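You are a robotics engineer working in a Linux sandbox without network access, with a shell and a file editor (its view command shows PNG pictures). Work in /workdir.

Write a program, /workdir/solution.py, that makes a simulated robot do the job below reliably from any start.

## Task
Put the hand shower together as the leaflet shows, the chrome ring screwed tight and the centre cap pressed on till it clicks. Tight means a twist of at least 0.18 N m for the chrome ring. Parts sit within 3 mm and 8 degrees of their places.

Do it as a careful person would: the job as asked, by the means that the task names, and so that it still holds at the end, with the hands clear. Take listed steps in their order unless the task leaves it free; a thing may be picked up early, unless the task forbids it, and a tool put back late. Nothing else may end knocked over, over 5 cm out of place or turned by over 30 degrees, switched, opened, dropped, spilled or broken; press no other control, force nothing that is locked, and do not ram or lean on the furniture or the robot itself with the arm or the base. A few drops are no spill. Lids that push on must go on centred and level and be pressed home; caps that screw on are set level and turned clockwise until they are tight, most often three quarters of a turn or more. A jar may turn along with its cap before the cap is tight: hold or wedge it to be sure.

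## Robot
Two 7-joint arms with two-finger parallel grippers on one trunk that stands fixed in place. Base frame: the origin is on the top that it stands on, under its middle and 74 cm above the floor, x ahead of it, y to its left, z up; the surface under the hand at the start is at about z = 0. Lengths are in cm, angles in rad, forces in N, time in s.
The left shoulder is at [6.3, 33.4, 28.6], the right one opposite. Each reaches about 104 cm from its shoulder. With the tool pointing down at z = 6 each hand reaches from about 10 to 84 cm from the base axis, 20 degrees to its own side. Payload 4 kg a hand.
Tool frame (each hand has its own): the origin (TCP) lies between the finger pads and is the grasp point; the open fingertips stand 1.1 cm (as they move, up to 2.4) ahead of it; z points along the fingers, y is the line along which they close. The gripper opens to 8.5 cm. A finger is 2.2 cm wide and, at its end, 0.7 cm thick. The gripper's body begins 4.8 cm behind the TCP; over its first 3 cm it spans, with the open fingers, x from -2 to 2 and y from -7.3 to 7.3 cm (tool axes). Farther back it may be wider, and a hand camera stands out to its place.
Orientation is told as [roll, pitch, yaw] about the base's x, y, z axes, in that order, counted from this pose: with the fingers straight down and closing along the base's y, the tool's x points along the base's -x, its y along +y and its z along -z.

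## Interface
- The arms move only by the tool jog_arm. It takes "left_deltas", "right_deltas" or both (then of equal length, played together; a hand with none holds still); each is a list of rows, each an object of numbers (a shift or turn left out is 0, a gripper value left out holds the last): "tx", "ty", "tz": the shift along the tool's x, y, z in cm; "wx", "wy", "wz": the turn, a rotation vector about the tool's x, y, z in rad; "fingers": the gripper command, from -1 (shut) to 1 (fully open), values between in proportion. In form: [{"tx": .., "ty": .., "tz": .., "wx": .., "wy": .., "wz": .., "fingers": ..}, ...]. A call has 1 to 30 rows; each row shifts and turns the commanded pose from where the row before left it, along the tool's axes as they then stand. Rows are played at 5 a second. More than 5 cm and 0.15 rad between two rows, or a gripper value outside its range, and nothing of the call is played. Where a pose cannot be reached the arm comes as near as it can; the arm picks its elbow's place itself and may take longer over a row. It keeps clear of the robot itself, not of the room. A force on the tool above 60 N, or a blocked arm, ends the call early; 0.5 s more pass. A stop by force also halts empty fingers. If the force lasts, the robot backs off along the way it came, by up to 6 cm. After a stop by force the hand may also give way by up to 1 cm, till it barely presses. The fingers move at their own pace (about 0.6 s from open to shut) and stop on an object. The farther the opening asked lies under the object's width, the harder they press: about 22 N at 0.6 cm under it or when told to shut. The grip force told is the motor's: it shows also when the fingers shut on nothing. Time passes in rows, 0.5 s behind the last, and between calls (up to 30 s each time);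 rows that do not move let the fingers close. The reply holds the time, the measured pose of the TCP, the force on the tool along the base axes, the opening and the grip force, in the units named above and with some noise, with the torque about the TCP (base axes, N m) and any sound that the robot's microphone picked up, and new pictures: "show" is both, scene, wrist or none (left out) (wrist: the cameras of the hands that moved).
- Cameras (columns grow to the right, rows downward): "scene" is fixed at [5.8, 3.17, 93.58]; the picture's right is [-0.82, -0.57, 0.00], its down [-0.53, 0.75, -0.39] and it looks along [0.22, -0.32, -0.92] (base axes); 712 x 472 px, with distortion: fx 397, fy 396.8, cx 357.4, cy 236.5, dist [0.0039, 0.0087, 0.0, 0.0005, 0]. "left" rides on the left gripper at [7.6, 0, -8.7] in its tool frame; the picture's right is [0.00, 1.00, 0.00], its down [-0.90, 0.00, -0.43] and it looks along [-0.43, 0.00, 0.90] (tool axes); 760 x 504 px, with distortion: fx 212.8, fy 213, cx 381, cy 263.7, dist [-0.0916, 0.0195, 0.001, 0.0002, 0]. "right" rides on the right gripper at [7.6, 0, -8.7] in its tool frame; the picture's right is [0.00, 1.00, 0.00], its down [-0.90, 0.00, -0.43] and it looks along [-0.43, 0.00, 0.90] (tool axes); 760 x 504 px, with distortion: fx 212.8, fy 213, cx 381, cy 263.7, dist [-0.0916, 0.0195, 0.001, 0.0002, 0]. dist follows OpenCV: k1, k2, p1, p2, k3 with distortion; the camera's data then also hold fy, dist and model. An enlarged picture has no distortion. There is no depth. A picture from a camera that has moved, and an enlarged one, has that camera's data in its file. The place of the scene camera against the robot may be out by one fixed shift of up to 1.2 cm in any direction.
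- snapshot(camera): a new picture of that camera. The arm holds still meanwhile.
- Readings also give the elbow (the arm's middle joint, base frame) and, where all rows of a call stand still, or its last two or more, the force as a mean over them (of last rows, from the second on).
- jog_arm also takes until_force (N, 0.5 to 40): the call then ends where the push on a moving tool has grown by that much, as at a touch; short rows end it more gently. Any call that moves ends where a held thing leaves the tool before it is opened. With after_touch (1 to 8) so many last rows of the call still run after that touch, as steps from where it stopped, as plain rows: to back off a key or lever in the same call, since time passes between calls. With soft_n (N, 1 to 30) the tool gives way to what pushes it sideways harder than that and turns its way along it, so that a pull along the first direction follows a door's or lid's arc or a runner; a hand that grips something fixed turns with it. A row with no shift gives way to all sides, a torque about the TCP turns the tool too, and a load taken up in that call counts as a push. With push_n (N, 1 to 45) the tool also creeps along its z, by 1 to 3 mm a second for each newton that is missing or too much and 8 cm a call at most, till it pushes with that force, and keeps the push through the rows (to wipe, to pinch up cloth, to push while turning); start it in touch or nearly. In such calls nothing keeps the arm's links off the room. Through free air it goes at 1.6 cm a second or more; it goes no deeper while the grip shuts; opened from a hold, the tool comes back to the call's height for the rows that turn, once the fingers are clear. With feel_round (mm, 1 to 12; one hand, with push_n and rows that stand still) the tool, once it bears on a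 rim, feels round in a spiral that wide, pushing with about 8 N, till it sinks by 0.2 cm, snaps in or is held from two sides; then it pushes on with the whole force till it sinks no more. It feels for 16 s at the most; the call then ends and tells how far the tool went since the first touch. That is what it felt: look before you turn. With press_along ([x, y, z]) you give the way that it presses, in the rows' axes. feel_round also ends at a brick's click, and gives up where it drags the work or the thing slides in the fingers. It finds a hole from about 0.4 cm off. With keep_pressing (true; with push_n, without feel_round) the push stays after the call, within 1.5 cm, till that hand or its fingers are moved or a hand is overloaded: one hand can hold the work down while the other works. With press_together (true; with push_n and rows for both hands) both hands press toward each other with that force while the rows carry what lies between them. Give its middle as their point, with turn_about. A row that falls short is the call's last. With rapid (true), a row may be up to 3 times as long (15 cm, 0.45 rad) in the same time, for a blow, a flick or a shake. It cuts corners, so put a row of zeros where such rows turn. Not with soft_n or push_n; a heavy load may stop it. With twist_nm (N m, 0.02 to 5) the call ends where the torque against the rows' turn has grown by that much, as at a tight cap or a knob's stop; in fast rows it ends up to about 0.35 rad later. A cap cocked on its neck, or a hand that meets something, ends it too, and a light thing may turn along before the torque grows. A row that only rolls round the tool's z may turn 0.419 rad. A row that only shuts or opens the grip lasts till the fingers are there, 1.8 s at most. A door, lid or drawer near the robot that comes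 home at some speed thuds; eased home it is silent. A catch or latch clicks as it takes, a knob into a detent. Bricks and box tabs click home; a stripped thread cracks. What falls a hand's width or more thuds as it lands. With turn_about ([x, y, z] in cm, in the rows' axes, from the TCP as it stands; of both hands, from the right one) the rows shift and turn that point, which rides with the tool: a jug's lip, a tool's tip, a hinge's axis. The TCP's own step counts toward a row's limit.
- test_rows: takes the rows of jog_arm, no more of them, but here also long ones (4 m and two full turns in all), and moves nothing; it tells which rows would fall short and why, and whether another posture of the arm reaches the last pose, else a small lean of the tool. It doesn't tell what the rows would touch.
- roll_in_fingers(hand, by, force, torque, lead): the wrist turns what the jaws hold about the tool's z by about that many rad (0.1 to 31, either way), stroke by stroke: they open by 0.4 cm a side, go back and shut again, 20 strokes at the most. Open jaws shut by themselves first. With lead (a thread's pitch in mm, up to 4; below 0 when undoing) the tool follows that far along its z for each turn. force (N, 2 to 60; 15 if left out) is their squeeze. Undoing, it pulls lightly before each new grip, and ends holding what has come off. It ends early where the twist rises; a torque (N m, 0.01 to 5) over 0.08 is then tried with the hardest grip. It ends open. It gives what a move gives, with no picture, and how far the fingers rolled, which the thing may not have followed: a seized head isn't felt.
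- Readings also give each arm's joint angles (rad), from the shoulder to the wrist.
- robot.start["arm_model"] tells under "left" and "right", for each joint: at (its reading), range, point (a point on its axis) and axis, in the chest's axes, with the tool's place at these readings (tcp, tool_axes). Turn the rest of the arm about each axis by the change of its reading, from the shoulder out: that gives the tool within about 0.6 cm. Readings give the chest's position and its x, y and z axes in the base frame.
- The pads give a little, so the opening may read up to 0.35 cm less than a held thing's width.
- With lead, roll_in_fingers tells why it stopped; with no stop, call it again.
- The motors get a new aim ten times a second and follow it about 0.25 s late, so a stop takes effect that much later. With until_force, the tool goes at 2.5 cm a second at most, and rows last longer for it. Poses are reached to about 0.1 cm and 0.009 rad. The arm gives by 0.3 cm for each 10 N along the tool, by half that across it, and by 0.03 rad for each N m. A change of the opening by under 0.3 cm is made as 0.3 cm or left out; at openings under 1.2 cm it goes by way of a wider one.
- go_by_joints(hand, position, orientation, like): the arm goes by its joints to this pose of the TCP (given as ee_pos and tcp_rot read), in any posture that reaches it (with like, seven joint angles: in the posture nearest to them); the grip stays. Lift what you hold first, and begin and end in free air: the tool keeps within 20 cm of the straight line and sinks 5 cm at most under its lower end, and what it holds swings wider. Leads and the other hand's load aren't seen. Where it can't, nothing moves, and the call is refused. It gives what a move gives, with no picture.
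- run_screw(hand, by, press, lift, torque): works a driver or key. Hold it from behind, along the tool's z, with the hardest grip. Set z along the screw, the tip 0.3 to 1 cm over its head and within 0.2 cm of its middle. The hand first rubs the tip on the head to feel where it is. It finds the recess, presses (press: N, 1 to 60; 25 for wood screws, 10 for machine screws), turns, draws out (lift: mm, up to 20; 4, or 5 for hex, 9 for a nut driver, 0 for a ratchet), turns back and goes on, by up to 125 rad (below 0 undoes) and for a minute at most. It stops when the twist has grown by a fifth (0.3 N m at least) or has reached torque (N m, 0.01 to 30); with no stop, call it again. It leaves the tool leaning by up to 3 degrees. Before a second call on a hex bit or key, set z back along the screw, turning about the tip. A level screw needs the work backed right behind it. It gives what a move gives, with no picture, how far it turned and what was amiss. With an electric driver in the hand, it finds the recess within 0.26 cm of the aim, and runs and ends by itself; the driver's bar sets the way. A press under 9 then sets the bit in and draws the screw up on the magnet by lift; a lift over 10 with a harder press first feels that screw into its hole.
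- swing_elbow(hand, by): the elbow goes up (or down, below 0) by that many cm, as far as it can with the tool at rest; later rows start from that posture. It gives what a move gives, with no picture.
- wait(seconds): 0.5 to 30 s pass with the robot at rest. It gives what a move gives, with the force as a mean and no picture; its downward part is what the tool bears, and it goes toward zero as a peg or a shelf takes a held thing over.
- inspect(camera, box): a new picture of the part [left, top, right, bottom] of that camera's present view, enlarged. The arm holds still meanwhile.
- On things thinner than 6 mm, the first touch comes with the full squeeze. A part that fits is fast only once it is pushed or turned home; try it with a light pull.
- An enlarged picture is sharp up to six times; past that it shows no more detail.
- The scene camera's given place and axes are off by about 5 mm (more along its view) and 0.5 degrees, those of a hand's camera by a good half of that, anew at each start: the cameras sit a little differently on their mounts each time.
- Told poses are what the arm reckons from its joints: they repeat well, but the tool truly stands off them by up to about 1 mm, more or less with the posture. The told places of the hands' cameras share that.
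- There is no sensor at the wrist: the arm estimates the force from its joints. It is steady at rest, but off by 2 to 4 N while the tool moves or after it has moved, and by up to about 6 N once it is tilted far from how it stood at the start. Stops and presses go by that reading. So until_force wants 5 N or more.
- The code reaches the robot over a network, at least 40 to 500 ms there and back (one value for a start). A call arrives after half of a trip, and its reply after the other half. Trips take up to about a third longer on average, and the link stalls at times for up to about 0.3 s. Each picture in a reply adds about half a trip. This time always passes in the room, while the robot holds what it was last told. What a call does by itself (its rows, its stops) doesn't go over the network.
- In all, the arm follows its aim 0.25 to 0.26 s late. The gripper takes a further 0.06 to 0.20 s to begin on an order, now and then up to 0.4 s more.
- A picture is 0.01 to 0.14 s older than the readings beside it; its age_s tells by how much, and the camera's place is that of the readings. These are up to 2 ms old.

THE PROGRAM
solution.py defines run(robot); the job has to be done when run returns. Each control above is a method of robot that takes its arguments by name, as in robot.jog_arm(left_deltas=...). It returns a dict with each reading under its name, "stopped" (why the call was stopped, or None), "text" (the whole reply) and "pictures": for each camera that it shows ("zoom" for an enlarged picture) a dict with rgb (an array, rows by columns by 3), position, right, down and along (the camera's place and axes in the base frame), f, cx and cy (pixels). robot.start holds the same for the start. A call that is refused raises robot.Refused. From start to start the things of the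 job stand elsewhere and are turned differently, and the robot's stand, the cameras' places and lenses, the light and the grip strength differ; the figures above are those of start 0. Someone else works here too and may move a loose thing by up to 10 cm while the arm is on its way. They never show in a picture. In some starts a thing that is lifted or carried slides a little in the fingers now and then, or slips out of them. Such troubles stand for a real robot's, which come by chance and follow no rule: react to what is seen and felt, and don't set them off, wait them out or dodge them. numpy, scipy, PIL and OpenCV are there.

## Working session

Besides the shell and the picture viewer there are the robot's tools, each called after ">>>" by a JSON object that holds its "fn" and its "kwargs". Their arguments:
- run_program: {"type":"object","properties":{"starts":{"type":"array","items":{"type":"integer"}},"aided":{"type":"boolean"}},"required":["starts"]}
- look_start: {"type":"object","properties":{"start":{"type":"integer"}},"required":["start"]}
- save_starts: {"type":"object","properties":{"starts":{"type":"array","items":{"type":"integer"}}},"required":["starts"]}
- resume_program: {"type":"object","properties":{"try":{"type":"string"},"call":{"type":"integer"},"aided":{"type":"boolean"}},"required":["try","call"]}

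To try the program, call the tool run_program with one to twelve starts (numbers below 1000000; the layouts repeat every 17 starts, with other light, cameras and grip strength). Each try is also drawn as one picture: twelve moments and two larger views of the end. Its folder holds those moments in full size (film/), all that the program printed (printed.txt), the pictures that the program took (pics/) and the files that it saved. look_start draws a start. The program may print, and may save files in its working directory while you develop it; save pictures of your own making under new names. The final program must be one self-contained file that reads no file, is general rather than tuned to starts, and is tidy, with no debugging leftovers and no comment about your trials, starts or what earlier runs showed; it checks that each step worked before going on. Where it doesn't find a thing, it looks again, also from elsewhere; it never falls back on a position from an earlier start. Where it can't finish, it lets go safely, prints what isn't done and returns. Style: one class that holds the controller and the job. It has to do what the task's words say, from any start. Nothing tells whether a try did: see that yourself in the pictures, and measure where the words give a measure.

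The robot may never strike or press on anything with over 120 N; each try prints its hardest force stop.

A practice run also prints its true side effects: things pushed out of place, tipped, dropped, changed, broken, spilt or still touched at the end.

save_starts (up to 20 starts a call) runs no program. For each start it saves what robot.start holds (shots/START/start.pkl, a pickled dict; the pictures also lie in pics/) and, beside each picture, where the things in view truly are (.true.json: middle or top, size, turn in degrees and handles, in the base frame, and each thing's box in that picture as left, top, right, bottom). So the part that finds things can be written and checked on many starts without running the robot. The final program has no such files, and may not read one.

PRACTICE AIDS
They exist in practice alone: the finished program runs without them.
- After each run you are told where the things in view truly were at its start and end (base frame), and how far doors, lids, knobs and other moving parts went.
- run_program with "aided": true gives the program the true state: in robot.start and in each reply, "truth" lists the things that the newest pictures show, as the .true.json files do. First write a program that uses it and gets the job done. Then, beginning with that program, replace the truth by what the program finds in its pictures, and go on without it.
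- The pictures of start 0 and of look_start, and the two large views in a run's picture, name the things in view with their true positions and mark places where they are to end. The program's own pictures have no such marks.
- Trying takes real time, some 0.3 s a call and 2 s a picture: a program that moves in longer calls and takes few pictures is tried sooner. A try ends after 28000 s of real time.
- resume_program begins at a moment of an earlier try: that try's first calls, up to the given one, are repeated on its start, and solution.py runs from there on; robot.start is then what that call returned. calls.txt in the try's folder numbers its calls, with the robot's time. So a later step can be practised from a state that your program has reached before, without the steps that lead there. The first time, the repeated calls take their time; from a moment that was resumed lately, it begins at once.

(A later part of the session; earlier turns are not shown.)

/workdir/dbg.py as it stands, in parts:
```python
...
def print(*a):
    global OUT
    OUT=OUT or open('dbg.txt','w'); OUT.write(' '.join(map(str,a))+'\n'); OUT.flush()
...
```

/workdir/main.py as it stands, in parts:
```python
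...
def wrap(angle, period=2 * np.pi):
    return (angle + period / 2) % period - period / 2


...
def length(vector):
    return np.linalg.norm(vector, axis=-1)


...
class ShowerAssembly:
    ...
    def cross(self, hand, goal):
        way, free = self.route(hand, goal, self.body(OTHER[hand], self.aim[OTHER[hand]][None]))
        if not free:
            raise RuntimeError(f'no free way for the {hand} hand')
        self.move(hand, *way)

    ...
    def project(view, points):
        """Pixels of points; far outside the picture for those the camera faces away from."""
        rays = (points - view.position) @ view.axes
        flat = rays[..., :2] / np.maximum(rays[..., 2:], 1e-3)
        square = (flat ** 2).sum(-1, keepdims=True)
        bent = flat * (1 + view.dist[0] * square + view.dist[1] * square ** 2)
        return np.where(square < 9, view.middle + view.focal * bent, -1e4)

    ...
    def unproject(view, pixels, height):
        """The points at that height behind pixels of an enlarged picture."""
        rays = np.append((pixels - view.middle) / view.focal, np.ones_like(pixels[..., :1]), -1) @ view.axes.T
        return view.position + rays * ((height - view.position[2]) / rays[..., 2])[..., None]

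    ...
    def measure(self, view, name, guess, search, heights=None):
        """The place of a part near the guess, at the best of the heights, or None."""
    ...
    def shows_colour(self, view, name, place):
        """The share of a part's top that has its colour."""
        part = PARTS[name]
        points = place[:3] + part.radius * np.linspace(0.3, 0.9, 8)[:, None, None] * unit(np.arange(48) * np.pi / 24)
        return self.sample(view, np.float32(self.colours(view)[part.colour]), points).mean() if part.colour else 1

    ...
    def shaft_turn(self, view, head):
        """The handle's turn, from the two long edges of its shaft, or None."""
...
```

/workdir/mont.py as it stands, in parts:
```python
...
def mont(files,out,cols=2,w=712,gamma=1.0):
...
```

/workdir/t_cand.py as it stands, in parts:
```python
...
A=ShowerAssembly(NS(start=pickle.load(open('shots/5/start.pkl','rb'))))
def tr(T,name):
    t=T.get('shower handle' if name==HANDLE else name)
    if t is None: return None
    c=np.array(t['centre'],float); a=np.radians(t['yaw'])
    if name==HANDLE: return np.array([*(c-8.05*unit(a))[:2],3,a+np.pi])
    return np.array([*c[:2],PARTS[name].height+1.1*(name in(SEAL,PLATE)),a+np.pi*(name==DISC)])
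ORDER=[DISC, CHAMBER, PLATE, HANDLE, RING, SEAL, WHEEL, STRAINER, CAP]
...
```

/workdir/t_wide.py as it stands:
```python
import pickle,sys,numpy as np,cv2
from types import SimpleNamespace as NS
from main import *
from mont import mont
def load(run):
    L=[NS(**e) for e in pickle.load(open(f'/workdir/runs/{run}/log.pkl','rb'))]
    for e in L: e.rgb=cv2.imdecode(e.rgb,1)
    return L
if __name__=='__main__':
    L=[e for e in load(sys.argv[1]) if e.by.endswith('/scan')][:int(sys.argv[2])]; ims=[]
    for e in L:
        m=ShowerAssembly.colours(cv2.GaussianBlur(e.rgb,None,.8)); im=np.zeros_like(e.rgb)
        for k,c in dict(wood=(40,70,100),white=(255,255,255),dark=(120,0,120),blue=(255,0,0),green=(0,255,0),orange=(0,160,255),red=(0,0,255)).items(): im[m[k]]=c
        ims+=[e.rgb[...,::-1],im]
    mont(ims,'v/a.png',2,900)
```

```bash
cd /workdir && sed -n 420,720p main.py
```

```text
        offsets, normals = self.rim_points(view, part, middle)
        offsets = self.unproject(view, self.project(view, middle + offsets), middle[2]) - middle
        ways = np.exp(2j * bearing(normals))
        if part is PARTS[WHEEL] and cell > 0.1:  # from afar its vanes show better than its hub
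            offsets, ways = np.concatenate([offsets, 0.95 * normals, 1.25 * normals]), np.concatenate([ways, -ways, -ways])
        margin = int(abs(offsets).max() / cell) + 2
        flat, points = self.from_above(view, image, middle, search + margin * cell, cell)
        slope_x, slope_y = np.gradient(cv2.GaussianBlur(flat, None, 1.0), axis=(0, 1))
        field = ((slope_x + 1j * slope_y) ** 2).sum(2)
        field /= abs(field) + (0.016 + 0.2 * cell) ** 2
        stencil = np.zeros((2 * margin + 1,) * 2, np.complex64)
        np.add.at(stencil, tuple(np.rint(offsets[:, :2] / cell).astype(int).T + margin), ways)
        score = sum(cv2.matchTemplate(np.float32(half(field)), np.float32(half(stencil)), cv2.TM_CCORR)
                    for half in (np.real, np.imag))
        return score / len(offsets), points[margin:-margin, margin:-margin]

    def match(self, view, image, part, guess, search):
        """Where within `search` of the guess the part fits best, and how well."""
        cell = max(0.02, (search + part.radius) / 130, 0.7 * length(guess - view.position) / view.focal[0])
        score, points = self.likeness(view, image, part, guess, search, min(cell, 0.1))
        return points[np.unravel_index(score.argmax(), score.shape)], score.max()

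    def refine(self, view, image, part, middle, free_height):
        """Fits the part's rims to the edges next to them."""
        image = cv2.GaussianBlur(image, None, 1.0)
        pixel = length(middle - view.position) / view.focal[0]
        offsets, normals = self.rim_points(view, part, middle)
        for window in (0.06 + 1.5 * pixel, 0.03 + 1.5 * pixel):
            steps = np.linspace(-window, window, 41)
            lines = (middle + offsets)[:, None] + normals[:, None] * steps[:, None]
            slope = length(np.gradient(cv2.GaussianBlur(self.sample(view, image, lines), (9, 1), 0), axis=1))
            peak, strength = slope.argmax(1), slope.max(1) * pixel / (steps[1] - steps[0])
            weight = np.minimum(strength / 0.04, 1) * (peak > 2) * (peak < 38)
            edges = self.project(view, lines[np.arange(len(lines)), peak])

            def misfit(centre):
                flat = self.unproject(view, edges, centre[2] + offsets[:, 2]) - centre
                off = weight * (length(flat[:, :2]) - length(offsets[:, :2]))
                return np.append(off, (centre[2] - middle[2]) * (0.01 if free_height else 100))

            middle = least_squares(misfit, middle, loss='soft_l1', f_scale=pixel / 2).x
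        return middle

    def marks_turn(self, view, image, part, middle):
        """Which way the part's spots point, and how much they stand out."""
        turns = np.radians(np.arange(360.0))
        contrast, scale = np.zeros(360), view.focal[0] / length(middle - view.position)
        for distance, count, size in part.marks:
            soft = cv2.GaussianBlur(image, None, max(0.5 * size * scale, 0.5))
            circle = self.sample(view, soft, middle + distance * unit(turns[None]))[0]
            odd = (circle - np.median(circle, 0)) @ ([1, 0, 0] if part is PARTS[WHEEL] else [-1 / 3] * 3)
            for spot in range(count):
                contrast += np.roll(odd, -round(360 * spot / count)) / count / len(part.marks)
        return turns[contrast.argmax()], contrast.max()

    def measure(self, view, name, guess, search, heights=None):
        """The place of a part near the guess, at the best of the heights, or None."""
        part, image = PARTS[name], self.tones(view)
        pixel = self.project(view, guess[:3])
        tries = [self.match(view, image, part, self.unproject(view, pixel, z), search) for z in heights or [guess[2]]]
        middle, score = max(tries, key=lambda found: found[1])
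        if score < 0.4:
            return None
        middle = self.refine(view, image, part, middle, False)
        turn, contrast = self.marks_turn(view, image, part, middle) if part.marks else (guess[3], 1)
        if name == DISC:
            hole = self.measure(view, HOLE, np.append(middle + HOLE_OFFSET * unit(turn), 0), 0.5)
            turn = turn if hole is None else bearing(hole[:3] - middle)
        return np.append(middle, guess[3] + wrap(turn - guess[3], part.period)) if contrast > 0.08 else None

    def shows_colour(self, view, name, place):
        """The share of a part's top that has its colour."""
        part = PARTS[name]
        points = place[:3] + part.radius * np.linspace(0.3, 0.9, 8)[:, None, None] * unit(np.arange(48) * np.pi / 24)
        return self.sample(view, np.float32(self.colours(view)[part.colour]), points).mean() if part.colour else 1

    def hidden_by_leaflet(self, view, points):
        sight = points[..., None, :] + (view.position - points[..., None, :]) * np.linspace(0, 1, 30)[:, None]
        return self.room_distance(sight).min(-1) < 0.5

    def candidates(self, view, name, height, count=3):
        """Spots on the table that look like a part in shape and colour, best first."""
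        part, cell = PARTS[name], 0.125
        middle = self.unproject(view, np.array(view.rgb.shape[1::-1]) / 2, height)
        search = 0.9 * length(middle - view.position)
        score, points = self.likeness(view, self.tones(view), part, middle, search, cell)
        if part.colour:
            mask = self.sample(view, np.float32(self.colours(view)[part.colour]), points, cv2.BORDER_CONSTANT)
            size = int(1.6 * part.radius / cell) | 1
            score += 0.4 * np.minimum(2 * cv2.blur(mask, (size, size)), 1) - 0.4
        found = []
        for _ in range(5 * count):
            point = points[np.unravel_index(score.argmax(), score.shape)]
            if score.max() < 0.2 or len(found) == count:
                break
            score[length(points - point) < 2] = 0
            taken = [length(point[:2] - place[:2]) < PARTS[known].radius for known, place in self.place.items()]
            if not any(taken) and not self.hidden_by_leaflet(view, point):
                found.append(point)
        return found

    def shaft_turn(self, view, head):
        """The handle's turn, from the two long edges of its shaft, or None."""
        image = cv2.GaussianBlur(self.tones(view), None, 1.0)
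        turns = np.radians(np.arange(0, 360, 0.5))
        far, aside = np.arange(5, 17.5, 0.5), np.array([-1.6, -0.9, 0.9, 1.6])
        axis = np.array([*head[:2], 1.25]) - far[:, None] * unit(turns)[:, None]
        points = axis[:, :, None] + aside[:, None] * unit(turns + np.pi / 2)[:, None, None]
        tones = self.sample(view, image, points.reshape(len(turns), -1, 3)).reshape(*points.shape)
        redness = tones[..., 0] - tones[..., 2]
        score = np.minimum(redness[..., 0] - redness[..., 1], redness[..., 3] - redness[..., 2]).mean(1)
        return turns[score.argmax()] if score.max() > 0.03 else None

    def scan(self, hand, names):
        """Looks for parts in what the hand's camera sees from where it is."""
        view = self.shoot(hand, CLEAR_VIEW)
        for name in names:
            shape, height = self.top if name == HANDLE else (name, PARTS[name].height)
            heights = [height + RACK_TOP] * (name in (SEAL, PLATE)) + [height]
            for guess in self.candidates(view, shape, heights[0]):
                close = self.close_up(hand, guess, PARTS[shape].radius + 2)
                place = self.measure(close, shape, np.append(guess, 0), 1.5, heights)
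                if place is None or self.shows_colour(close, shape, place) < 0.15:
                    continue
                if name == HANDLE:
                    turn = self.shaft_turn(self.close_up(hand, place, 17), place)
                    if turn is None:
                        continue
                    place[2:] = PARTS[HANDLE].height, turn
                self.place[name] = place
                break

    def overlook(self, spot, distance=38):
        """Brings a free hand's camera to look at a spot on the table, and returns that hand."""
        choices = []
        for hand in [hand for hand in SIDE if not self.held[hand]]:
            poses = np.pad(grid(np.arange(12) * np.pi / 6, (0, 0.3, 0.6)), ((0, 0), (3, 0)))
            axes = tool_axes(poses)
            poses[:, :3] = [*spot[:2], 0] - axes @ (self.mount[hand][0] + distance * np.array([-0.09, 0, 1]))
            poses = self.unwound(hand, poses)
            cost = risk(self.clearance(hand, poses, OPEN) - 1) + 5 * poses[:, 4] + self.random.random(len(poses))
            cost += 0.03 * length((poses - self.aim[hand])[:, :3]) + 0.5 * abs(poses[:, 3] - self.aim[hand][3])
            choices.append((cost.min(), hand, poses[cost.argmin()]))
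        _, hand, pose = min(choices, key=lambda choice: choice[0])
        self.travel(hand, pose)
        if self.state[hand + '_width'] < OPEN - 0.5:
            self.set_fingers(hand, OPEN)
        return hand

    def find(self, names, near=()):
        """Looks for parts around the spots `near`, then all over the table, twice."""
        for name in names:
            self.place.pop(name, None)
        spots = [spot for spot in SURVEY_SPOTS if np.append(spot, 0) @ unit(self.wall[1]) < self.wall[0] - 12]
        for spot in [*near, *spots, *near, *spots]:
            self.scan(self.overlook(spot), [name for name in names if name not in self.place])
            if all(name in self.place for name in names):
                return
        raise RuntimeError('not found: ' + ', '.join(name for name in names if name not in self.place))

    def map_room(self, views):
        """Finds the leaflet and the wall, both as pale against the wooden table. Returns whether it did."""
        cell, reach, levels = 0.5, 110, (0, 3, 6, 9, 12)
        maps = []
        for view in views:
            masks = self.colours(view)
            image = np.float32(np.dstack([masks['white'], masks['wood']]))
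            maps.append([self.from_above(view, image, np.array([0, 0, z]), reach, cell, cv2.BORDER_CONSTANT)[0]
                         for z in levels])
        maps = np.array(maps)

        def contrast(level, pale, wood):
            cells = [np.rint((np.clip(p[..., :2], -reach, reach) + reach) / cell).astype(int) for p in (pale, wood)]
            pairs = [maps[:, level, c[..., 0], c[..., 1], layer] for layer, c in enumerate(cells)]
            return (pairs[0] * pairs[1]).sum(0).mean(-1)

        def leaflet_score(poses, gap):
            foot, back, side = poses[:, None] * [1, 1, 0], unit(poses[:, 2:]), unit(poses[:, 2:] + np.pi / 2)
            bottom = foot + np.linspace(-1, 1, 14)[:, None] * (LEAFLET_HALF_WIDTH - gap) * side
            score = 4 * contrast(0, bottom + gap * back, bottom - gap * back)
            outward = np.array([[1], [-1]]) * side
            for level, z in list(enumerate(levels))[1:]:
                edge = foot + z / np.tan(LEAFLET_SLOPE) * back + LEAFLET_HALF_WIDTH * outward
                score += contrast(level, edge - gap * outward, edge + gap * outward)
            return score / 8

        poses = grid(np.arange(20, 80, 2.0), np.arange(-50, 51, 2.0), np.arange(-2.1, 2.11, 0.1))
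        best = poses[leaflet_score(poses, 2.5).argmax()]
        poses = best + grid(np.arange(-3, 3.1, 0.3), np.arange(-3, 3.1, 0.3), np.arange(-0.12, 0.121, 0.02))
        score = leaflet_score(poses, 1.5) + leaflet_score(poses, 0.6)
        x, y, away = poses[score.argmax()]
        self.leaflet = np.array([x, y, 0]), away

        walls = grid(np.arange(30, 110, 1.0), away + np.arange(-0.3, 0.31, 0.02))
        back, side = unit(walls[:, 1:]), unit(walls[:, 1:] + np.pi / 2)
        behind = walls[:, 0] - back[:, 0] @ self.leaflet[0] - LEAFLET_HALF_WIDTH * abs(np.sin(walls[:, 1] - away))
        room = walls[:, 0] - np.max([back[:, 0] @ shoulder for shoulder in self.shoulder.values()], 0)
        line = walls[:, :1, None] * back + np.arange(-100, 101, 2.0)[:, None] * side
        possible = (behind > LEAFLET_DEPTH - 1) & (behind < LEAFLET_DEPTH + 12) & (room > 10)
        self.wall = walls[(possible + contrast(0, line + 4 * back, line - 1.5 * back) - 0.001 * behind).argmax()]
        return score.max()

    def survey(self):
        """Finds the leaflet, the wall and all parts."""
        views = [self.view(picture) for picture in self.robot.start['pictures'].values()]
        for hand in SIDE:
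            self.lift(hand, max(35 - self.aim[hand][2], 0.1))
            views.append(self.view(self.robot.snapshot(camera=hand)['pictures'][hand]))
        self.map_room(views)
        self.find([DISC, CHAMBER, PLATE, HANDLE, RING, SEAL, WHEEL, STRAINER, CAP])
        self.rack = [self.place[name][:2] for name in (SEAL, PLATE) if self.place[name][2] > RACK_TOP]

    def calibrate(self, hand):
        """Finds how the hand's camera truly sits, from pictures of one large part from several sides."""
        def stations(name):
            back, height, turn = np.array([(*stand, turn) for turn in np.arange(-2.4, 2.5, 0.6)
                                           for stand in ((0, 4), (7.6, 9), (3, 18))]).T
            heading = bearing(self.place[name][:3] - self.shoulder[hand]) + turn
            poses = np.column_stack([self.place[name][:3] - back[:, None] * unit(heading), heading, 0 * heading])
            poses[:, 2] = np.maximum(poses[:, 2] + height, 5.5)
            free = (self.clearance(hand, poses, OPEN) > 1).reshape(-1, 3).all(1)
            poses = poses.reshape(-1, 3, 5)[free]
            return poses[np.linspace(0, len(poses) - 1, 3).astype(int)] if len(poses) else poses

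        targets = {name: stations(name) for name in (DISC, CHAMBER, PLATE)}
        name = max(targets, key=lambda name: np.ptp(targets[name][..., 3]) if len(targets[name]) else -1)
        poses = [pose for index, group in enumerate(targets[name]) for pose in group[::1 if index % 2 else -1]]
        self.camera_error[hand], sightings = np.zeros(6), []
        for pose in poses:
            self.travel(hand, pose)
            view = self.close_up(hand, self.place[name], 3.8)
            place = self.measure(view, name, self.place[name], 1.4)
            if place is not None:
                sightings.append((view, self.project(view, place[:3])))
        self.lift(hand, 3)

        def misfit(values):
            points = [self.unproject(self.corrected(view, values), pixel, self.place[name][2]) for view, pixel in sightings]
            return np.append((np.array(points)[:, :2] - values[6:]) / 0.03, values[:6] / ([0.3] * 3 + [0.005] * 3))

        if len(sightings) < max(len(poses) - 1, 3):
            self.find([name], [self.place[name]])
            raise RuntimeError(f'the {name} left the view of the {hand} camera')
        fit = least_squares(misfit, np.append(np.zeros(6), self.place[name][:2]))
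        self.place[name][:2] = fit.x[6:]
        if abs(fit.fun).max() > 5:
            raise RuntimeError(f'the pictures of the {hand} camera do not agree')
        self.camera_error[hand] = fit.x[:6]
        return fit

    # ------------------------------------------------------- choosing how to hold

    @staticmethod
    def grips(name, along=(7.5, 9.5, 11.5)):
        """All ways to take a part; the handle is taken that far along its shaft."""
        part = PARTS[name]
        headings = {HANDLE: np.arange(2) * np.pi, WHEEL: (np.arange(8) + 0.5) * np.pi / 4}
        offsets = {HANDLE: along, SEAL: (-2.6, 2.6)}
        heading, lean, offset = grid(headings.get(name, np.arange(24) * np.pi / 12), np.arange(-3, 6) * 0.15,
                                     offsets.get(name, [0])).T
        cos, sin = np.cos(lean), np.sin(lean)
        ahead = offset * np.cos(heading) * (name == HANDLE) - sin
        up = part.height - part.bite - 1.1 * abs(sin)
        return np.column_stack([ahead * cos + up * sin, offset * (name == SEAL),
                                ahead * sin - up * cos + fingertip(part.width), heading, lean])

    @staticmethod
    def seats(name, handle):
        """The places on the head where a part may end."""
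        part = PARTS[name]
        x, y, _ = handle[:3] + (name == STRAINER) * HOLE_OFFSET * unit(handle[3])
        return grid([x], [y], [part.seat + part.height], handle[3] + np.arange(0, 2 * np.pi - 0.01, part.period))

    def looking_down(self, hand, poses, head):
        """The poses raised and shifted so that the camera is right over the head."""
        poses = raised(poses, HOVER)
        poses[..., :2] = (head[:3] - tool_axes(poses) @ self.mount[hand][0])[..., :2]
        return poses

    def effort(self, hand, name, places, grips, head=None):
        """How awkward each of the places is in each of the grips; with `head`, the places are seats on it."""
        poses = self.unwound(hand, holding(places[:, None], grips).reshape(-1, 5))
        needed = [poses, raised(poses, HOVER)] + ([] if head is None else [self.looking_down(hand, poses, head)])
        skip = (name,) if head is None else (name, HANDLE)
        cost = risk(np.min([self.clearance(hand, each, PARTS[name].width + FINGER_PLAY, skip) for each in needed], 0))
        cost += 0.2 * abs(poses[:, 3] - bearing(poses[:, :3] - self.shoulder[hand]))
        if head is not None:
            cost += 200 * (abs(poses[:, 4]) > 0.16) + 200 * (name == STRAINER) * abs(np.sin(poses[:, 3] - head[3]))
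        return cost.reshape(len(places), len(grips))

    def plan(self, name, goals, head=None):
        """The cost, hand, grip and goal of the best way to bring a part to one of the goals."""
        choices, place = [], self.place[name]
        for hand in SIDE:
            grips = self.grips(name)
            cost = self.effort(hand, name, place[None], grips)[0] + 0.02 * length(place[:3] - self.aim[hand][:3])
            cost += (20 if name in (SEAL, PLATE) else 10) * abs(grips[:, 4]) + 2 * (grips[:, 4] != 0)
            cost += (name == HANDLE) * (length(grips[:, :3]) - 7.5) / 2
            best = np.argsort(cost + 200 * (head is not None) * (abs(grips[:, 4]) > 0.16))[:24]
            cost = cost[best] + self.effort(hand, name, goals, grips[best], head) + 0.02 * length(goals - place)[:, None]
            goal, grip = np.unravel_index(cost.argmin(), cost.shape)
```

```bash
cd /workdir && sed -n 720,1010p main.py
```

```text
            goal, grip = np.unravel_index(cost.argmin(), cost.shape)
            choices.append((cost.min(), hand, grips[best[grip]], goals[goal]))
        return min(choices, key=lambda choice: choice[0])

    def screw_plan(self, handle):
        """The cost, the turning hand, its first and last pose in a stroke, and the other hand's grip on the shaft."""
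        choices, grips = [], self.grips(HANDLE, (11, 13.5, 16))
        upright = next(grip for grip in self.grips(RING) if not grip[3:].any())
        for hand, holder in OTHER.items():
            turns = bearing(handle[:3] - self.shoulder[hand]) + np.linspace(2.7, -2.7, 19)
            sweep = holding(grid(handle[:1], handle[1:2], [PARTS[RING].seat + PARTS[RING].height], turns), upright)
            holds = self.body(holder, self.unwound(holder, holding(handle, grips)), 3)
            room = np.min([np.minimum(self.apart(self.body(hand, poses, 7.4), holds),
                                      self.clearance(hand, poses, 7.4, (HANDLE, RING))[:, None])
                           for poses in (sweep, raised(sweep, HOVER))], 0)
            hold_cost = self.effort(holder, HANDLE, handle[None], grips)[0] + 2 * abs(grips[:, 4])
            for count in (4, 7, 10):
                cost = risk(np.array([room[first:first + count + 1].min(0) for first in range(19 - count)]) - 0.5)
                cost += hold_cost + 10 / count
                first, grip = np.unravel_index(cost.argmin(), cost.shape)
                choices.append((cost.min(), hand, sweep[[first, first + count]], grips[grip]))
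        return min(choices, key=lambda choice: choice[0])

    def work_cost(self, handle):
        """How awkward the job is with the handle at this place."""
        seats, grips = self.seats(STRAINER, handle), self.grips(STRAINER)
        upright = grips[~grips[:, 3:].any(1)]
        return self.screw_plan(handle)[0] + min(self.effort(hand, STRAINER, seats, upright, handle).min() for hand in SIDE)

    def free_places(self, name, count):
        """Places on the table that are clear of everything and in easy reach of both arms, best first."""
        turns = np.arange(12) * np.pi / 6
        places = grid(np.arange(20, 58, 4), np.arange(-24, 25, 4), [PARTS[name].height], turns[:12 if name == HANDLE else 1])
        outlines, others = np.array([self.outline(name, place) for place in places]), self.obstacles((name,))
        free = (length(outlines[:, :, None, :2] - others[:, :2]) - others[:, 2] - outlines[..., 2:3]).min((1, 2))
        free = np.minimum(free, self.room_distance(outlines[..., :3] * [1, 1, 0] + [0, 0, 8]).min(1) - 5)
        reach = np.array([length(places[:, :2] - shoulder[:2]) for shoulder in self.shoulder.values()])
        near = self.place[name] if name in self.place else self.place[HANDLE]
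        cost = risk(free / 2 - 1) + (((reach - 47) / 15) ** 4).sum(0) + 0.02 * length((places - near)[:, :2])
        best = places[np.argsort(cost)[:count]]
        return best if name == HANDLE else np.array([place + [0, 0, 0, turn] for place in best for turn in turns])

    # ---------------------------------------------------------------- handling

    def take(self, hand, name, grip):
        """Goes to a part, looks at it once more and shuts the fingers on it."""
        part, place = PARTS[name], self.place[name]
        pose = self.unwound(hand, holding(place, grip))
        self.travel(hand, raised(pose, HOVER), [pose])
        self.set_fingers(hand, part.width + FINGER_PLAY * (1 + (name == HANDLE)))
        if name != HANDLE:
            seen = self.measure(self.close_up(hand, place, part.radius + 1.4), name, place, 1.2)
            if seen is None or abs(seen[3] - place[3]) > 0.25:
                self.find([name], [place])
                raise RuntimeError(f'the {name} is no longer where it was seen')
            place = self.place[name] = seen
            pose = self.unwound(hand, holding(place, grip))
        self.move(hand, raised(pose, HOVER), raised(pose, part.height - part.bite + 0.6))
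        if self.lower(hand, pose[2] + 0.1, 0.3) > pose[2] + 0.4:
            raise RuntimeError(f'the fingers met something on the way down to the {name}')
        self.settle(hand, pose, 0.06)
        width = self.set_fingers(hand, part.width - 0.6)
        if abs(width - part.width) > 0.3:
            raise RuntimeError(f'the fingers missed the {name}')
        position, axes = self.measured(hand)
        offset = (place[:3] - position) @ axes
        self.held[hand] = SimpleNamespace(name=name, width=width, balls=[],
                                          grip=np.array([offset[0], grip[1], offset[2], *grip[3:]]))

    def pick_up(self, hand, name, grip):
        self.take(hand, name, grip)
        load, pose = self.held[hand], self.aim[hand]
        for x, y, radius, top in self.outline(name):
            middle = np.array([x, y, top - PARTS[name].height / 2])
            load.balls.append((*(middle - pose[:3]) @ tool_axes(pose), min(radius, 2.9)))
        del self.place[name]
        self.lift(hand, HOVER)
        self.check_load(hand)

    def check_load(self, hand):
        if self.state[hand + '_width'] < self.held[hand].width - 0.3:
            raise RuntimeError(f'the {self.held[hand].name} slipped out of the fingers')

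    def release(self, hand):
        load, self.held[hand] = self.held[hand], None
        self.set_fingers(hand, max(load.width + 0.7 + 2 * (load.name == HANDLE), 1.25))
        self.lift(hand, HOVER)

    def set_down(self, hand, goal):
        load = self.held[hand]
        pose = self.unwound(hand, holding(goal, load.grip))
        self.travel(hand, raised(pose, HOVER), [pose])
        self.check_load(hand)
        self.move(hand, raised(pose, 2))
        self.lower(hand, pose[2] - 0.3)
        self.place[load.name] = goal.copy()
        self.release(hand)

    def locate_head(self, hand):
        """Measures the head from right above. Returns that picture, or None if the handle had to be sought."""
        (shape, height), known = self.top, self.place[HANDLE]
        head = np.array([*known[:2], height, known[3]])
        view = self.close_up(hand, head, 3.8)
        head = hole = self.measure(view, shape, head, 1.0)
        if head is not None and shape == HANDLE:
            shape, height = (STRAINER, 4.0) if STRAINER in self.done else (HOLE, height)
            hole = self.measure(view, shape, np.array([*self.seats(STRAINER, head)[0, :2], height, 0]), 0.45)
            if hole is not None:
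                known[3] += wrap(bearing(hole - head) - known[3])
        if hole is None:
            self.find([HANDLE], [known])
            return None
        known[:2] = head[:2]
        return view

    def approach_head(self, name, grip, hands):
        """Measures the head with the handiest hand. Returns that hand, its seat for the part, and the picture."""
        for _ in range(3):
            head = self.place[HANDLE]
            seats = self.seats(name, head)
            cost = np.array([self.effort(hand, name, seats, grip[None], head)[:, 0] for hand in hands])
            cost += [0.3 * abs(self.unwound(hand, holding(seats, grip))[:, 3] - self.aim[hand][3])
                     + 0.03 * length(head[:3] - self.aim[hand][:3]) for hand in hands]
            if cost.min() > 60:
                raise RuntimeError('the head is out of reach')
            which, index = np.unravel_index(cost.argmin(), cost.shape)
            hand = hands[which]
            pose = self.unwound(hand, holding(seats[index], grip))
            self.travel(hand, self.looking_down(hand, pose, head), [raised(pose, HOVER), pose])
            view = self.locate_head(hand)
            if view:
                return hand, self.seats(name, self.place[HANDLE])[index], view
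        raise RuntimeError('the head cannot be made out')

    def measure_load(self, hand):
        """Looks how the part sits in the fingers now."""
        load, (position, axes) = self.held[hand], self.measured(hand)
        self.check_load(hand)
        expected = np.append(position + axes @ load.grip[:3], bearing(axes[:, 0]) - load.grip[3])
        view = self.close_up(hand, expected, PARTS[load.name].radius + 0.8)
        seen = self.measure(view, load.name, expected, 0.7)
        if seen is None:
            raise RuntimeError(f'the {load.name} has shifted in the fingers')
        axes = view.tool[1]
        load.grip[:4] = *(seen[:3] - view.tool[0]) @ axes, load.grip[3] + (load.name == DISC) * (expected[3] - seen[3])

    def put_on(self, hand):
        """Brings the load onto its seat and lets go of it there."""
        load = self.held[hand]
        name, part = load.name, PARTS[load.name]
        _, seat, _ = self.approach_head(name, load.grip, [hand])
        pose = self.unwound(hand, holding(seat, load.grip))
        self.move(hand, raised(pose, HOVER), raised(pose, POST_TOP + 0.6 - part.seat))
        self.measure_load(hand)
        pose = self.unwound(hand, holding(seat, load.grip))
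        self.settle(hand, raised(pose, part.entry + 0.4 - part.seat))
        high = self.lower(hand, pose[2] - 0.3 * (name != SEAL)) - pose[2]
        if high > 0.2 and name != SEAL:
            self.jog(hand, [{}] * 3, push_n=8, feel_round=2, press_along=list(-tool_axes(pose)[2]))
            self.resync(hand)
            high = self.aim[hand][2] - pose[2]
        if high > 0.25:
            raise RuntimeError(f'the {name} stops {high:.1f} cm above its seat')
        self.release(hand)

    def check_seated(self, name):
        """Looks from above whether the part lies at its seat. Returns a hand and its pose with the fingertips there."""
        grip = np.array([0, 0, fingertip(0), 0, 0])
        hand, seat, view = self.approach_head(SEAL if name != CAP else CAP, grip, list(SIDE))
        goal = self.seats(name, self.place[HANDLE])[0]
        seen = self.measure(view, name, goal, 0.6)
        if seen is None or length((seen - goal)[:2]) > 0.25:
            raise RuntimeError(f'the {name} is not on its seat')
        return hand, self.unwound(hand, holding(seat, grip))

    def press_seal(self, hand, pose):
        """Feels with a fingertip on each side of the neck that the seal ring lies down on the shoulder."""
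        pose[2] = SEAL_TOP + fingertip(5.35)
        self.set_fingers(hand, 5.35)
        self.move(hand, raised(pose, HOVER), raised(pose, 1.4))
        self.settle(hand, raised(pose, 1.4))
        high = self.lower(hand, pose[2] - 0.1) - pose[2]
        self.lift(hand, HOVER)
        if high > 0.25:
            raise RuntimeError(f'the {SEAL} has not gone down over the neck')

    def press_cap(self, hand, pose):
        """Presses on the cap with shut fingers, harder and harder, till it clicks."""
        self.set_fingers(hand, 0)
        self.move(hand, raised(pose, HOVER), raised(pose, 0.8))
        self.settle(hand, raised(pose, 0.8), 0.08)
        self.lower(hand, pose[2] - 0.4)
        clicked = any(self.jog(hand, [{}] * 8, push_n=force).get('heard') for force in (15, 25, 35, 45, 45))
        self.resync(hand)
        self.lift(hand, HOVER)
        if not clicked:
            raise RuntimeError(f'the {CAP} did not click')

    def screw_ring(self):
        """One hand holds the shaft; the other turns the ring clockwise, stroke by stroke, till it is tight."""
        self.find([HANDLE], [self.place[HANDLE]])
        _, hand, (first, last), hold = self.screw_plan(self.place[HANDLE])
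        self.take(OTHER[hand], HANDLE, hold)
        self.travel(hand, raised(first, HOVER))
        self.set_fingers(hand, 7.4)
        ring = np.array([*first[:2], self.top[1], 0])
        ring = self.measure(self.close_up(hand, ring, 4.2), RING, ring, 1.4)
        if ring is None:
            raise RuntimeError(f'the {RING} cannot be made out')
        first[:2] = last[:2] = self.place[HANDLE][:2] = ring[:2]
        self.move(hand, raised(first, HOVER), raised(first, 2.5))
        self.lower(hand, first[2], 0.3)
        turned, sunk, stops = 0, 0, 0
        while stops < 2 and turned < 25:
            self.settle(hand, raised(first, -sunk), 0.06)
            self.set_fingers(hand, PARTS[RING].width - 0.8)
            start = self.measured(hand)[0][2]
            count = int((first[3] - last[3]) / 0.15)
            rows = [{'wz': 0.05}] * 8 if stops else [{'wz': 0.15}] * count
            before = self.aim[hand][3]
            stopped = self.jog(hand, rows, push_n=6, twist_nm=TIGHT_NM)['stopped']
            self.aim[hand] = self.aim[hand] - [0, 0, 0, (first[3] - last[3]) / 2 * (not stops), 0]
            self.resync(hand, turned=True)
            turned, sunk = turned + before - self.aim[hand][3], sunk + start - self.aim[hand][2]
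            stops = stops + 1 if 'torque' in (stopped or '') else 0
            print('stroke', turned, sunk, stopped)
            self.set_fingers(hand, 6.9)
        self.lift(hand, HOVER)
        self.release(OTHER[hand])
        if stops < 2:
            raise RuntimeError(f'the {RING} does not get tight')
        self.top = RING, PARTS[RING].seat + PARTS[RING].height - THREAD_SINK

    # ----------------------------------------------------------------- the job

    def arrange_handle(self):
        """Moves the handle to a better place if the job cannot be done well where it lies."""
        cost = self.work_cost(self.place[HANDLE])
        if cost < 8:
            return
        self.find([HANDLE], [self.place[HANDLE]])
        goals = self.free_places(HANDLE, 60)
        costs = np.array([self.work_cost(goal) for goal in goals])
        detour, hand, grip, goal = self.plan(HANDLE, goals[costs < costs.min() + 1.5])
        if costs.min() + detour / 4 + 3 < cost:
            self.pick_up(hand, HANDLE, grip)
            self.set_down(hand, goal)

    def fit(self, name):
        """Picks a part up and puts it on, by way of a handier spot on the table where that is needed."""
        if name not in self.place:
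            self.find([name])
        cost, hand, grip, _ = self.plan(name, self.seats(name, self.place[HANDLE]), self.place[HANDLE])
        if cost > 12:
            detour, helper, first_grip, spot = self.plan(name, self.free_places(name, 5))
            if detour + 6 < cost:
                self.pick_up(helper, name, first_grip)
                self.set_down(helper, spot)
                cost, hand, grip, _ = self.plan(name, self.seats(name, self.place[HANDLE]), self.place[HANDLE])
        if cost > 100:
            raise RuntimeError(f'there is no room to take the {name}')
        self.pick_up(hand, name, grip)
        self.put_on(hand)
        if name in (DISC, CHAMBER, PLATE, RING):
            self.top = name, PARTS[name].seat + PARTS[name].height
        self.done.append(name)
        hand, pose = self.check_seated(name)
        if name == SEAL:
            self.press_seal(hand, pose)
        if name == CAP:
            self.press_cap(hand, pose)
        if name == RING:
            self.screw_ring()

    def run(self):
        self.survey()
        for hand in SIDE:
            self.calibrate(hand)
        self.arrange_handle()
        for name in STEPS:
            self.fit(name)
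        for hand in SIDE:
            self.lift(hand, 8)


def run(robot):
    ShowerAssembly(robot).run()
```

View /workdir/start0/pics/000_scene.png

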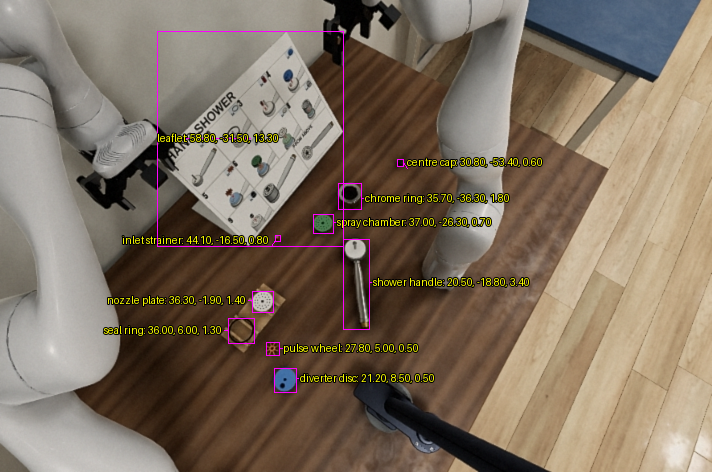

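```bash
cd /workdir && cat > t_close.py <<'EOF'
import glob,os,sys
from t_cand import *
np.set_printoptions(precision=2,suppress=True,linewidth=200)
sc=[]
om=A.match
def match(*a):
    r=om(*a); sc.append(round(float(r[1]),2)); return r
A.match=match
res={n:[] for n in ORDER}; cross={n:[] for n in ORDER}
for run in sorted(glob.glob('runs/025_*')):
    L=load(os.path.basename(run)); T=L[-1].T
    for i,v in enumerate(L):
        if v.by!='close': continue
        n=v.name; p=tr(T,n); h=PARTS[n].height
        hs=[h+1.1]*(n in(SEAL,PLATE))+[h]
        sc.clear(); q=A.measure(v,n,np.array([p[0]+.4,p[1]-.3,hs[0],0]),1.5,hs)
        s=f'{run[-2:]} {n:14s} {sc} '
        if q is not None:
            d=q-p; d[3]=np.degrees(wrap(d[3],PARTS[n].period))
            s+=f'{d} col {A.shows_colour(v,n,q):.2f} dist {length(p[:3]-v.position):.0f}'
            if n==HANDLE:
                t=A.shaft_turn(L[i+1],q); s+=f' shaft {None if t is None else np.degrees(wrap(t-p[3])).round(1)}'
        res[n].append(s)
        for m in ORDER:
            if m==n: continue
            h=PARTS[m].height; hs=[h+1.1]*(m in(SEAL,PLATE))+[h]
            g=A.unproject(v,A.project(v,p[:3]),hs[0])
            sc.clear(); q=A.measure(v,m,np.append(g,0),1.5,hs)
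            if q is not None and A.shows_colour(v,m,q)>.15: cross[m].append((max(sc[:len(hs)]),n))
for n in ORDER: print('\n'.join(res[n])); print('  cross',sorted(cross[n])[::-1][:6])
EOF
time python t_close.py
```

```text
17 diverter disc  [0.99, 0.99] [-0.37 -0.14  0.   -0.92] col 0.96 dist 39
18 diverter disc  [0.99, 0.99] [ 0.08  0.21  0.   -0.28] col 0.98 dist 47
19 diverter disc  [0.98, 0.95] [-0.03 -0.07 -0.    0.32] col 0.95 dist 37
20 diverter disc  [0.99, 0.99] [ 0.2  -0.36  0.   -0.18] col 0.98 dist 45
21 diverter disc  [0.99, 0.99] [-0.1  -0.03 -0.    0.12] col 0.97 dist 42
22 diverter disc  [0.99, 0.99] [ 0.4  -0.11  0.   -0.25] col 0.97 dist 40
23 diverter disc  [0.99, 0.99] [ 0.15  0.07 -0.   -0.41] col 0.97 dist 41
24 diverter disc  [0.99, 0.99] [-0.1   0.05 -0.    0.06] col 0.95 dist 38
25 diverter disc  [0.99, 0.99] [ 0.03 -0.3   0.   -0.05] col 0.99 dist 49
26 diverter disc  [0.99, 0.99] [-0.04 -0.42  0.   -0.75] col 0.97 dist 41
27 diverter disc  [0.99, 0.99] [ 0.16 -0.14  0.    0.33] col 0.95 dist 37
28 diverter disc  [0.98, 0.99] [-0.12 -0.2   0.    0.4 ] col 0.97 dist 41
  cross []
17 spray chamber  [0.99] [-0.68 -0.05  0.   -1.  ] col 1.00 dist 45
18 spray chamber  [0.99] [-0.03  0.23 -0.   -0.  ] col 0.95 dist 47
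19 spray chamber  [0.99] [-0.03 -0.03  0.    0.  ] col 1.00 dist 37
20 spray chamber  [0.99] [-0.2  -0.13 -0.    0.  ] col 1.00 dist 41
21 spray chamber  [0.98] [-0.07 -0.07  0.   -1.  ] col 1.00 dist 38
22 spray chamber  [0.99] [ 0.58 -0.29  0.   -1.  ] col 1.00 dist 40
23 spray chamber  [0.97] [ 0.11 -0.64  0.   -1.  ] col 1.00 dist 41
24 spray chamber  [0.98] [ 0.02 -0.15  0.    0.  ] col 1.00 dist 42
25 spray chamber  [0.98] [-0.08 -0.12  0.    0.  ] col 1.00 dist 43
26 spray chamber  [0.99] [-0.09 -0.42  0.    0.  ] col 1.00 dist 37
27 spray chamber  [0.98] [ 0.13 -0.07 -0.   -0.  ] col 0.98 dist 39
28 spray chamber  [0.95] [-0.03 -0.94  0.    1.  ] col 1.00 dist 39
  cross []
17 nozzle plate   [0.99, 0.68] [-0.54  0.2   0.    0.  ] col 0.92 dist 37
18 nozzle plate   [0.98, 0.81] [ 0.07 -0.03  0.   -1.  ] col 0.93 dist 37
19 nozzle plate   [0.98, 0.66] [ 0.02 -0.19  0.    0.  ] col 0.91 dist 38
20 nozzle plate   [0.98, 0.94] [-0.01 -0.17  0.   69.  ] col 0.92 dist 41
21 nozzle plate   [0.99, 0.97] [-0.01  0.03  0.   -1.  ] col 0.91 dist 37
22 nozzle plate   [0.99, 0.74] [ 0.42  0.12  0.   -0.  ] col 0.91 dist 38
23 nozzle plate   [0.97, 0.96] [ 0.21 -0.2   0.    0.  ] col 0.91 dist 41
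24 nozzle plate   [0.98, 0.82] [-0.08 -0.04  0.    1.  ] col 0.91 dist 39
25 nozzle plate   [0.97, 0.92] [ 0.  -0.2  0.   0. ] col 0.93 dist 40
26 nozzle plate   [0.98, 0.92] [ 0.35 -0.47  0.    0.  ] col 0.91 dist 42
27 nozzle plate   [0.98, 0.93] [ 0.18 -0.14  0.    0.  ] col 0.92 dist 40
28 nozzle plate   [0.97, 0.57] [-0.58 -0.24  0.    1.  ] col 0.89 dist 37
  cross [(0.47, 'handle'), (0.46, 'handle'), (0.42, 'handle'), (0.42, 'handle'), (0.41, 'handle')]
17 handle         [0.66] [-0.84 -0.02  0.    3.  ] col 0.87 dist 46 shaft None
18 handle         [0.97] [-0.04 -0.12  0.   -0.  ] col 0.96 dist 37 shaft 0.0
19 handle         [0.91] [-0.01  0.01  0.    5.  ] col 0.96 dist 39 shaft -72.5
20 handle         [0.77] [ 0.04 -0.19 -0.    4.  ] col 0.98 dist 40 shaft -1.0
21 handle         [0.98] [-0.04  0.13 -0.    5.  ] col 0.91 dist 39 shaft -0.5
22 handle         [0.92] [ 0.41 -0.26  0.    6.  ] col 0.92 dist 37 shaft 2.0
23 handle         [0.96] [ 0.09 -0.63 -0.    3.  ] col 0.93 dist 36 shaft -1.0
24 handle         [0.93] [-0.19 -0.07 -0.   -1.  ] col 0.97 dist 39 shaft 0.0
25 handle         [0.98] [-0.   -0.06  0.    6.  ] col 0.98 dist 36 shaft 1.0
26 handle         [0.99] [ 0.35 -0.37 -0.    4.  ] col 0.96 dist 35 shaft 0.0
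27 handle         [0.89] [ 0.04  0.01 -0.    7.  ] col 0.91 dist 47 shaft 1.5
28 handle         [0.53] [ 0.21 -1.11  0.   -6.  ] col 0.83 dist 42 shaft -1.5
  cross [(0.78, 'nozzle plate'), (0.77, 'nozzle plate'), (0.72, 'nozzle plate'), (0.71, 'nozzle plate'), (0.71, 'nozzle plate'), (0.71, 'nozzle plate')]
17 chrome ring    [0.92] [-0.13  0.01  0.   -7.  ] col 1.00 dist 37
18 chrome ring    [0.93] [-0.24  0.1  -0.   -4.  ] col 1.00 dist 48
19 chrome ring    [0.88] [0.16 0.02 0.   2.  ] col 1.00 dist 34
20 chrome ring    [0.98] [-0.3  -0.19  0.   -0.  ] col 1.00 dist 48
21 chrome ring    [0.95] [-0.01 -0.06  0.    6.  ] col 1.00 dist 36
22 chrome ring    [0.95] [ 0.68 -0.2   0.   -1.  ] col 1.00 dist 41
23 chrome ring    [0.96] [-0.01 -0.64  0.   -5.  ] col 1.00 dist 37
24 chrome ring    [0.94] [-0.11 -0.11  0.   -3.  ] col 1.00 dist 38
25 chrome ring    [0.98] [-0.11 -0.12  0.   -7.  ] col 1.00 dist 36
26 chrome ring    [0.98] [ 0.04 -0.39  0.    1.  ] col 1.00 dist 35
27 chrome ring    [0.95] [-0.09 -0.05  0.    3.  ] col 1.00 dist 40
28 chrome ring    [0.94] [-0.03  0.2  -0.    0.  ] col 1.00 dist 35
  cross [(0.71, 'seal ring'), (0.69, 'seal ring'), (0.69, 'seal ring'), (0.68, 'seal ring'), (0.66, 'seal ring'), (0.66, 'seal ring')]
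17 seal ring      [0.93, 0.82] [-0.53  0.33  0.    0.  ] col 1.00 dist 38
18 seal ring      [0.93, 0.79] [0.16 0.07 0.   0.  ] col 1.00 dist 40
19 seal ring      [0.98, 0.82] [ 0.04 -0.16  0.   -0.  ] col 1.00 dist 38
20 seal ring      [0.98, 0.87] [ 0.21 -0.38  0.    0.  ] col 1.00 dist 41
21 seal ring      [0.97, 0.87] [-0.03 -0.02 -0.    0.  ] col 1.00 dist 38
22 seal ring      [0.97, 0.79] [0.37 0.18 0.   0.  ] col 1.00 dist 38
23 seal ring      [0.97, 0.94] [ 0.04 -0.29 -0.    2.  ] col 1.00 dist 39
24 seal ring      [0.96, 0.85] [-0.08 -0.05  0.   -1.  ] col 1.00 dist 40
25 seal ring      [0.96, 0.9] [ 0.03 -0.22 -0.    0.  ] col 1.00 dist 43
26 seal ring      [0.97, 0.9] [ 0.47 -0.47 -0.    0.  ] col 1.00 dist 45
27 seal ring      [0.96, 0.9] [ 0.22 -0.17 -0.    2.  ] col 1.00 dist 43
28 seal ring      [0.9, 0.81] [-0.65 -0.11  0.    2.  ] col 1.00 dist 39
  cross [(0.81, 'spray chamber'), (0.81, 'handle'), (0.78, 'diverter disc'), (0.75, 'handle'), (0.75, 'diverter disc'), (0.74, 'handle')]
17 pulse wheel    [0.86] [-0.65  0.39  0.    0.  ] col 1.00 dist 40
18 pulse wheel    [0.83] [-0.01 -0.02  0.   -1.  ] col 1.00 dist 37
19 pulse wheel    [0.82] [0.05 0.03 0.   1.  ] col 1.00 dist 41
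20 pulse wheel    [0.8] [-0.02 -0.27  0.   -1.  ] col 1.00 dist 46
21 pulse wheel    [0.79] [ 0.02 -0.15  0.    0.  ] col 1.00 dist 40
22 pulse wheel    [0.84] [ 0.58 -0.13  0.    0.  ] col 1.00 dist 39
23 pulse wheel    [0.82] [ 0.05 -0.02  0.   -1.  ] col 1.00 dist 37
24 pulse wheel    [0.81] [-0.13 -0.04  0.    0.  ] col 1.00 dist 38
25 pulse wheel    [0.79] [-0.05 -0.18  0.    0.  ] col 1.00 dist 37
26 pulse wheel    [0.79] [ 0.4  -0.44  0.   -0.  ] col 1.00 dist 41
27 pulse wheel    [0.77] [-0.02 -0.2   0.    0.  ] col 1.00 dist 37
28 pulse wheel    [0.91] [-0.14 -0.79  0.    0.  ] col 1.00 dist 38
  cross [(0.45, 'chrome ring'), (0.44, 'chrome ring')]
17 inlet strainer [0.96] [-0.6   0.04 -0.   -6.  ] col 0.32 dist 40
18 inlet strainer [0.97] [ 0.12 -0.04  0.    1.  ] col 0.33 dist 39
19 inlet strainer [0.98] [ 0.03 -0.18  0.    4.  ] col 0.34 dist 41
20 inlet strainer [0.98] [-0.08 -0.16 -0.   -4.  ] col 0.35 dist 37
21 inlet strainer [0.98] [ 0.06  0.09 -0.    2.  ] col 0.34 dist 46
22 inlet strainer [0.98] [ 0.52 -0.22  0.    3.  ] col 0.35 dist 38
23 inlet strainer [0.89] [-0.22  0.08 -0.    5.  ] col 0.26 dist 43
24 inlet strainer [0.97] [-0.33  0.23 -0.    2.  ] col 0.33 dist 41
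25 inlet strainer [0.95] [-0.1  -0.05 -0.   -2.  ] col 0.28 dist 42
26 inlet strainer [0.93] [-0.08 -0.36 -0.    4.  ] col 0.30 dist 41
27 inlet strainer [0.97] [ 0.21 -0.07  0.    6.  ] col 0.37 dist 38
28 inlet strainer [0.98] [-0.04 -0.7   0.   -5.  ] col 0.28 dist 36
  cross []
17 centre cap     [0.88] [-0.11  0.25  0.   -4.  ] col 1.00 dist 38
18 centre cap     [0.92] [-0.01  0.08  0.    2.  ] col 0.99 dist 37
19 centre cap     [0.96] [-0.08  0.03  0.    3.  ] col 0.99 dist 40
20 centre cap     [0.95] [-0.15 -0.05  0.    7.  ] col 0.95 dist 42
21 centre cap     [0.86] [-0.07 -0.03  0.    4.  ] col 1.00 dist 38
22 centre cap     [0.9] [ 0.52 -0.42 -0.    4.  ] col 0.96 dist 44
23 centre cap     [0.91] [ 0.04 -0.06  0.    2.  ] col 1.00 dist 37
24 centre cap     [0.96] [ 0.02 -0.11 -0.   -6.  ] col 0.97 dist 42
25 centre cap     [0.89] [-0.3  -0.25  0.    1.  ] col 0.95 dist 40
26 centre cap     [0.92] [-0.16 -0.42  0.    5.  ] col 1.00 dist 43
27 centre cap     [0.87] [-0.08 -0.02  0.    1.  ] col 1.00 dist 49
28 centre cap     [0.9] [ 0.2  -0.05  0.    7.  ] col 0.98 dist 39
  cross [(0.65, 'inlet strainer'), (0.56, 'inlet strainer'), (0.52, 'chrome ring'), (0.47, 'handle'), (0.46, 'chrome ring'), (0.46, 'chrome ring')]
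real	0m31.257s
user	0m29.869s
sys	0m0.662s
```

```bash
cd /workdir && cat > t_tmp.py <<'EOF'
import glob,os,sys
from t_cand import *
ims=[]
for k in (17,19,20,28,22,27):
    L=load(f'025_start{k}')
    for i,v in enumerate(L):
        if v.by=='close' and v.name==HANDLE: ims+=[v.rgb[...,::-1],L[i+1].rgb[...,::-1]]
mont(ims,'v/a.png',4,500)
EOF
python t_tmp.py
```

```text
(no output)
```

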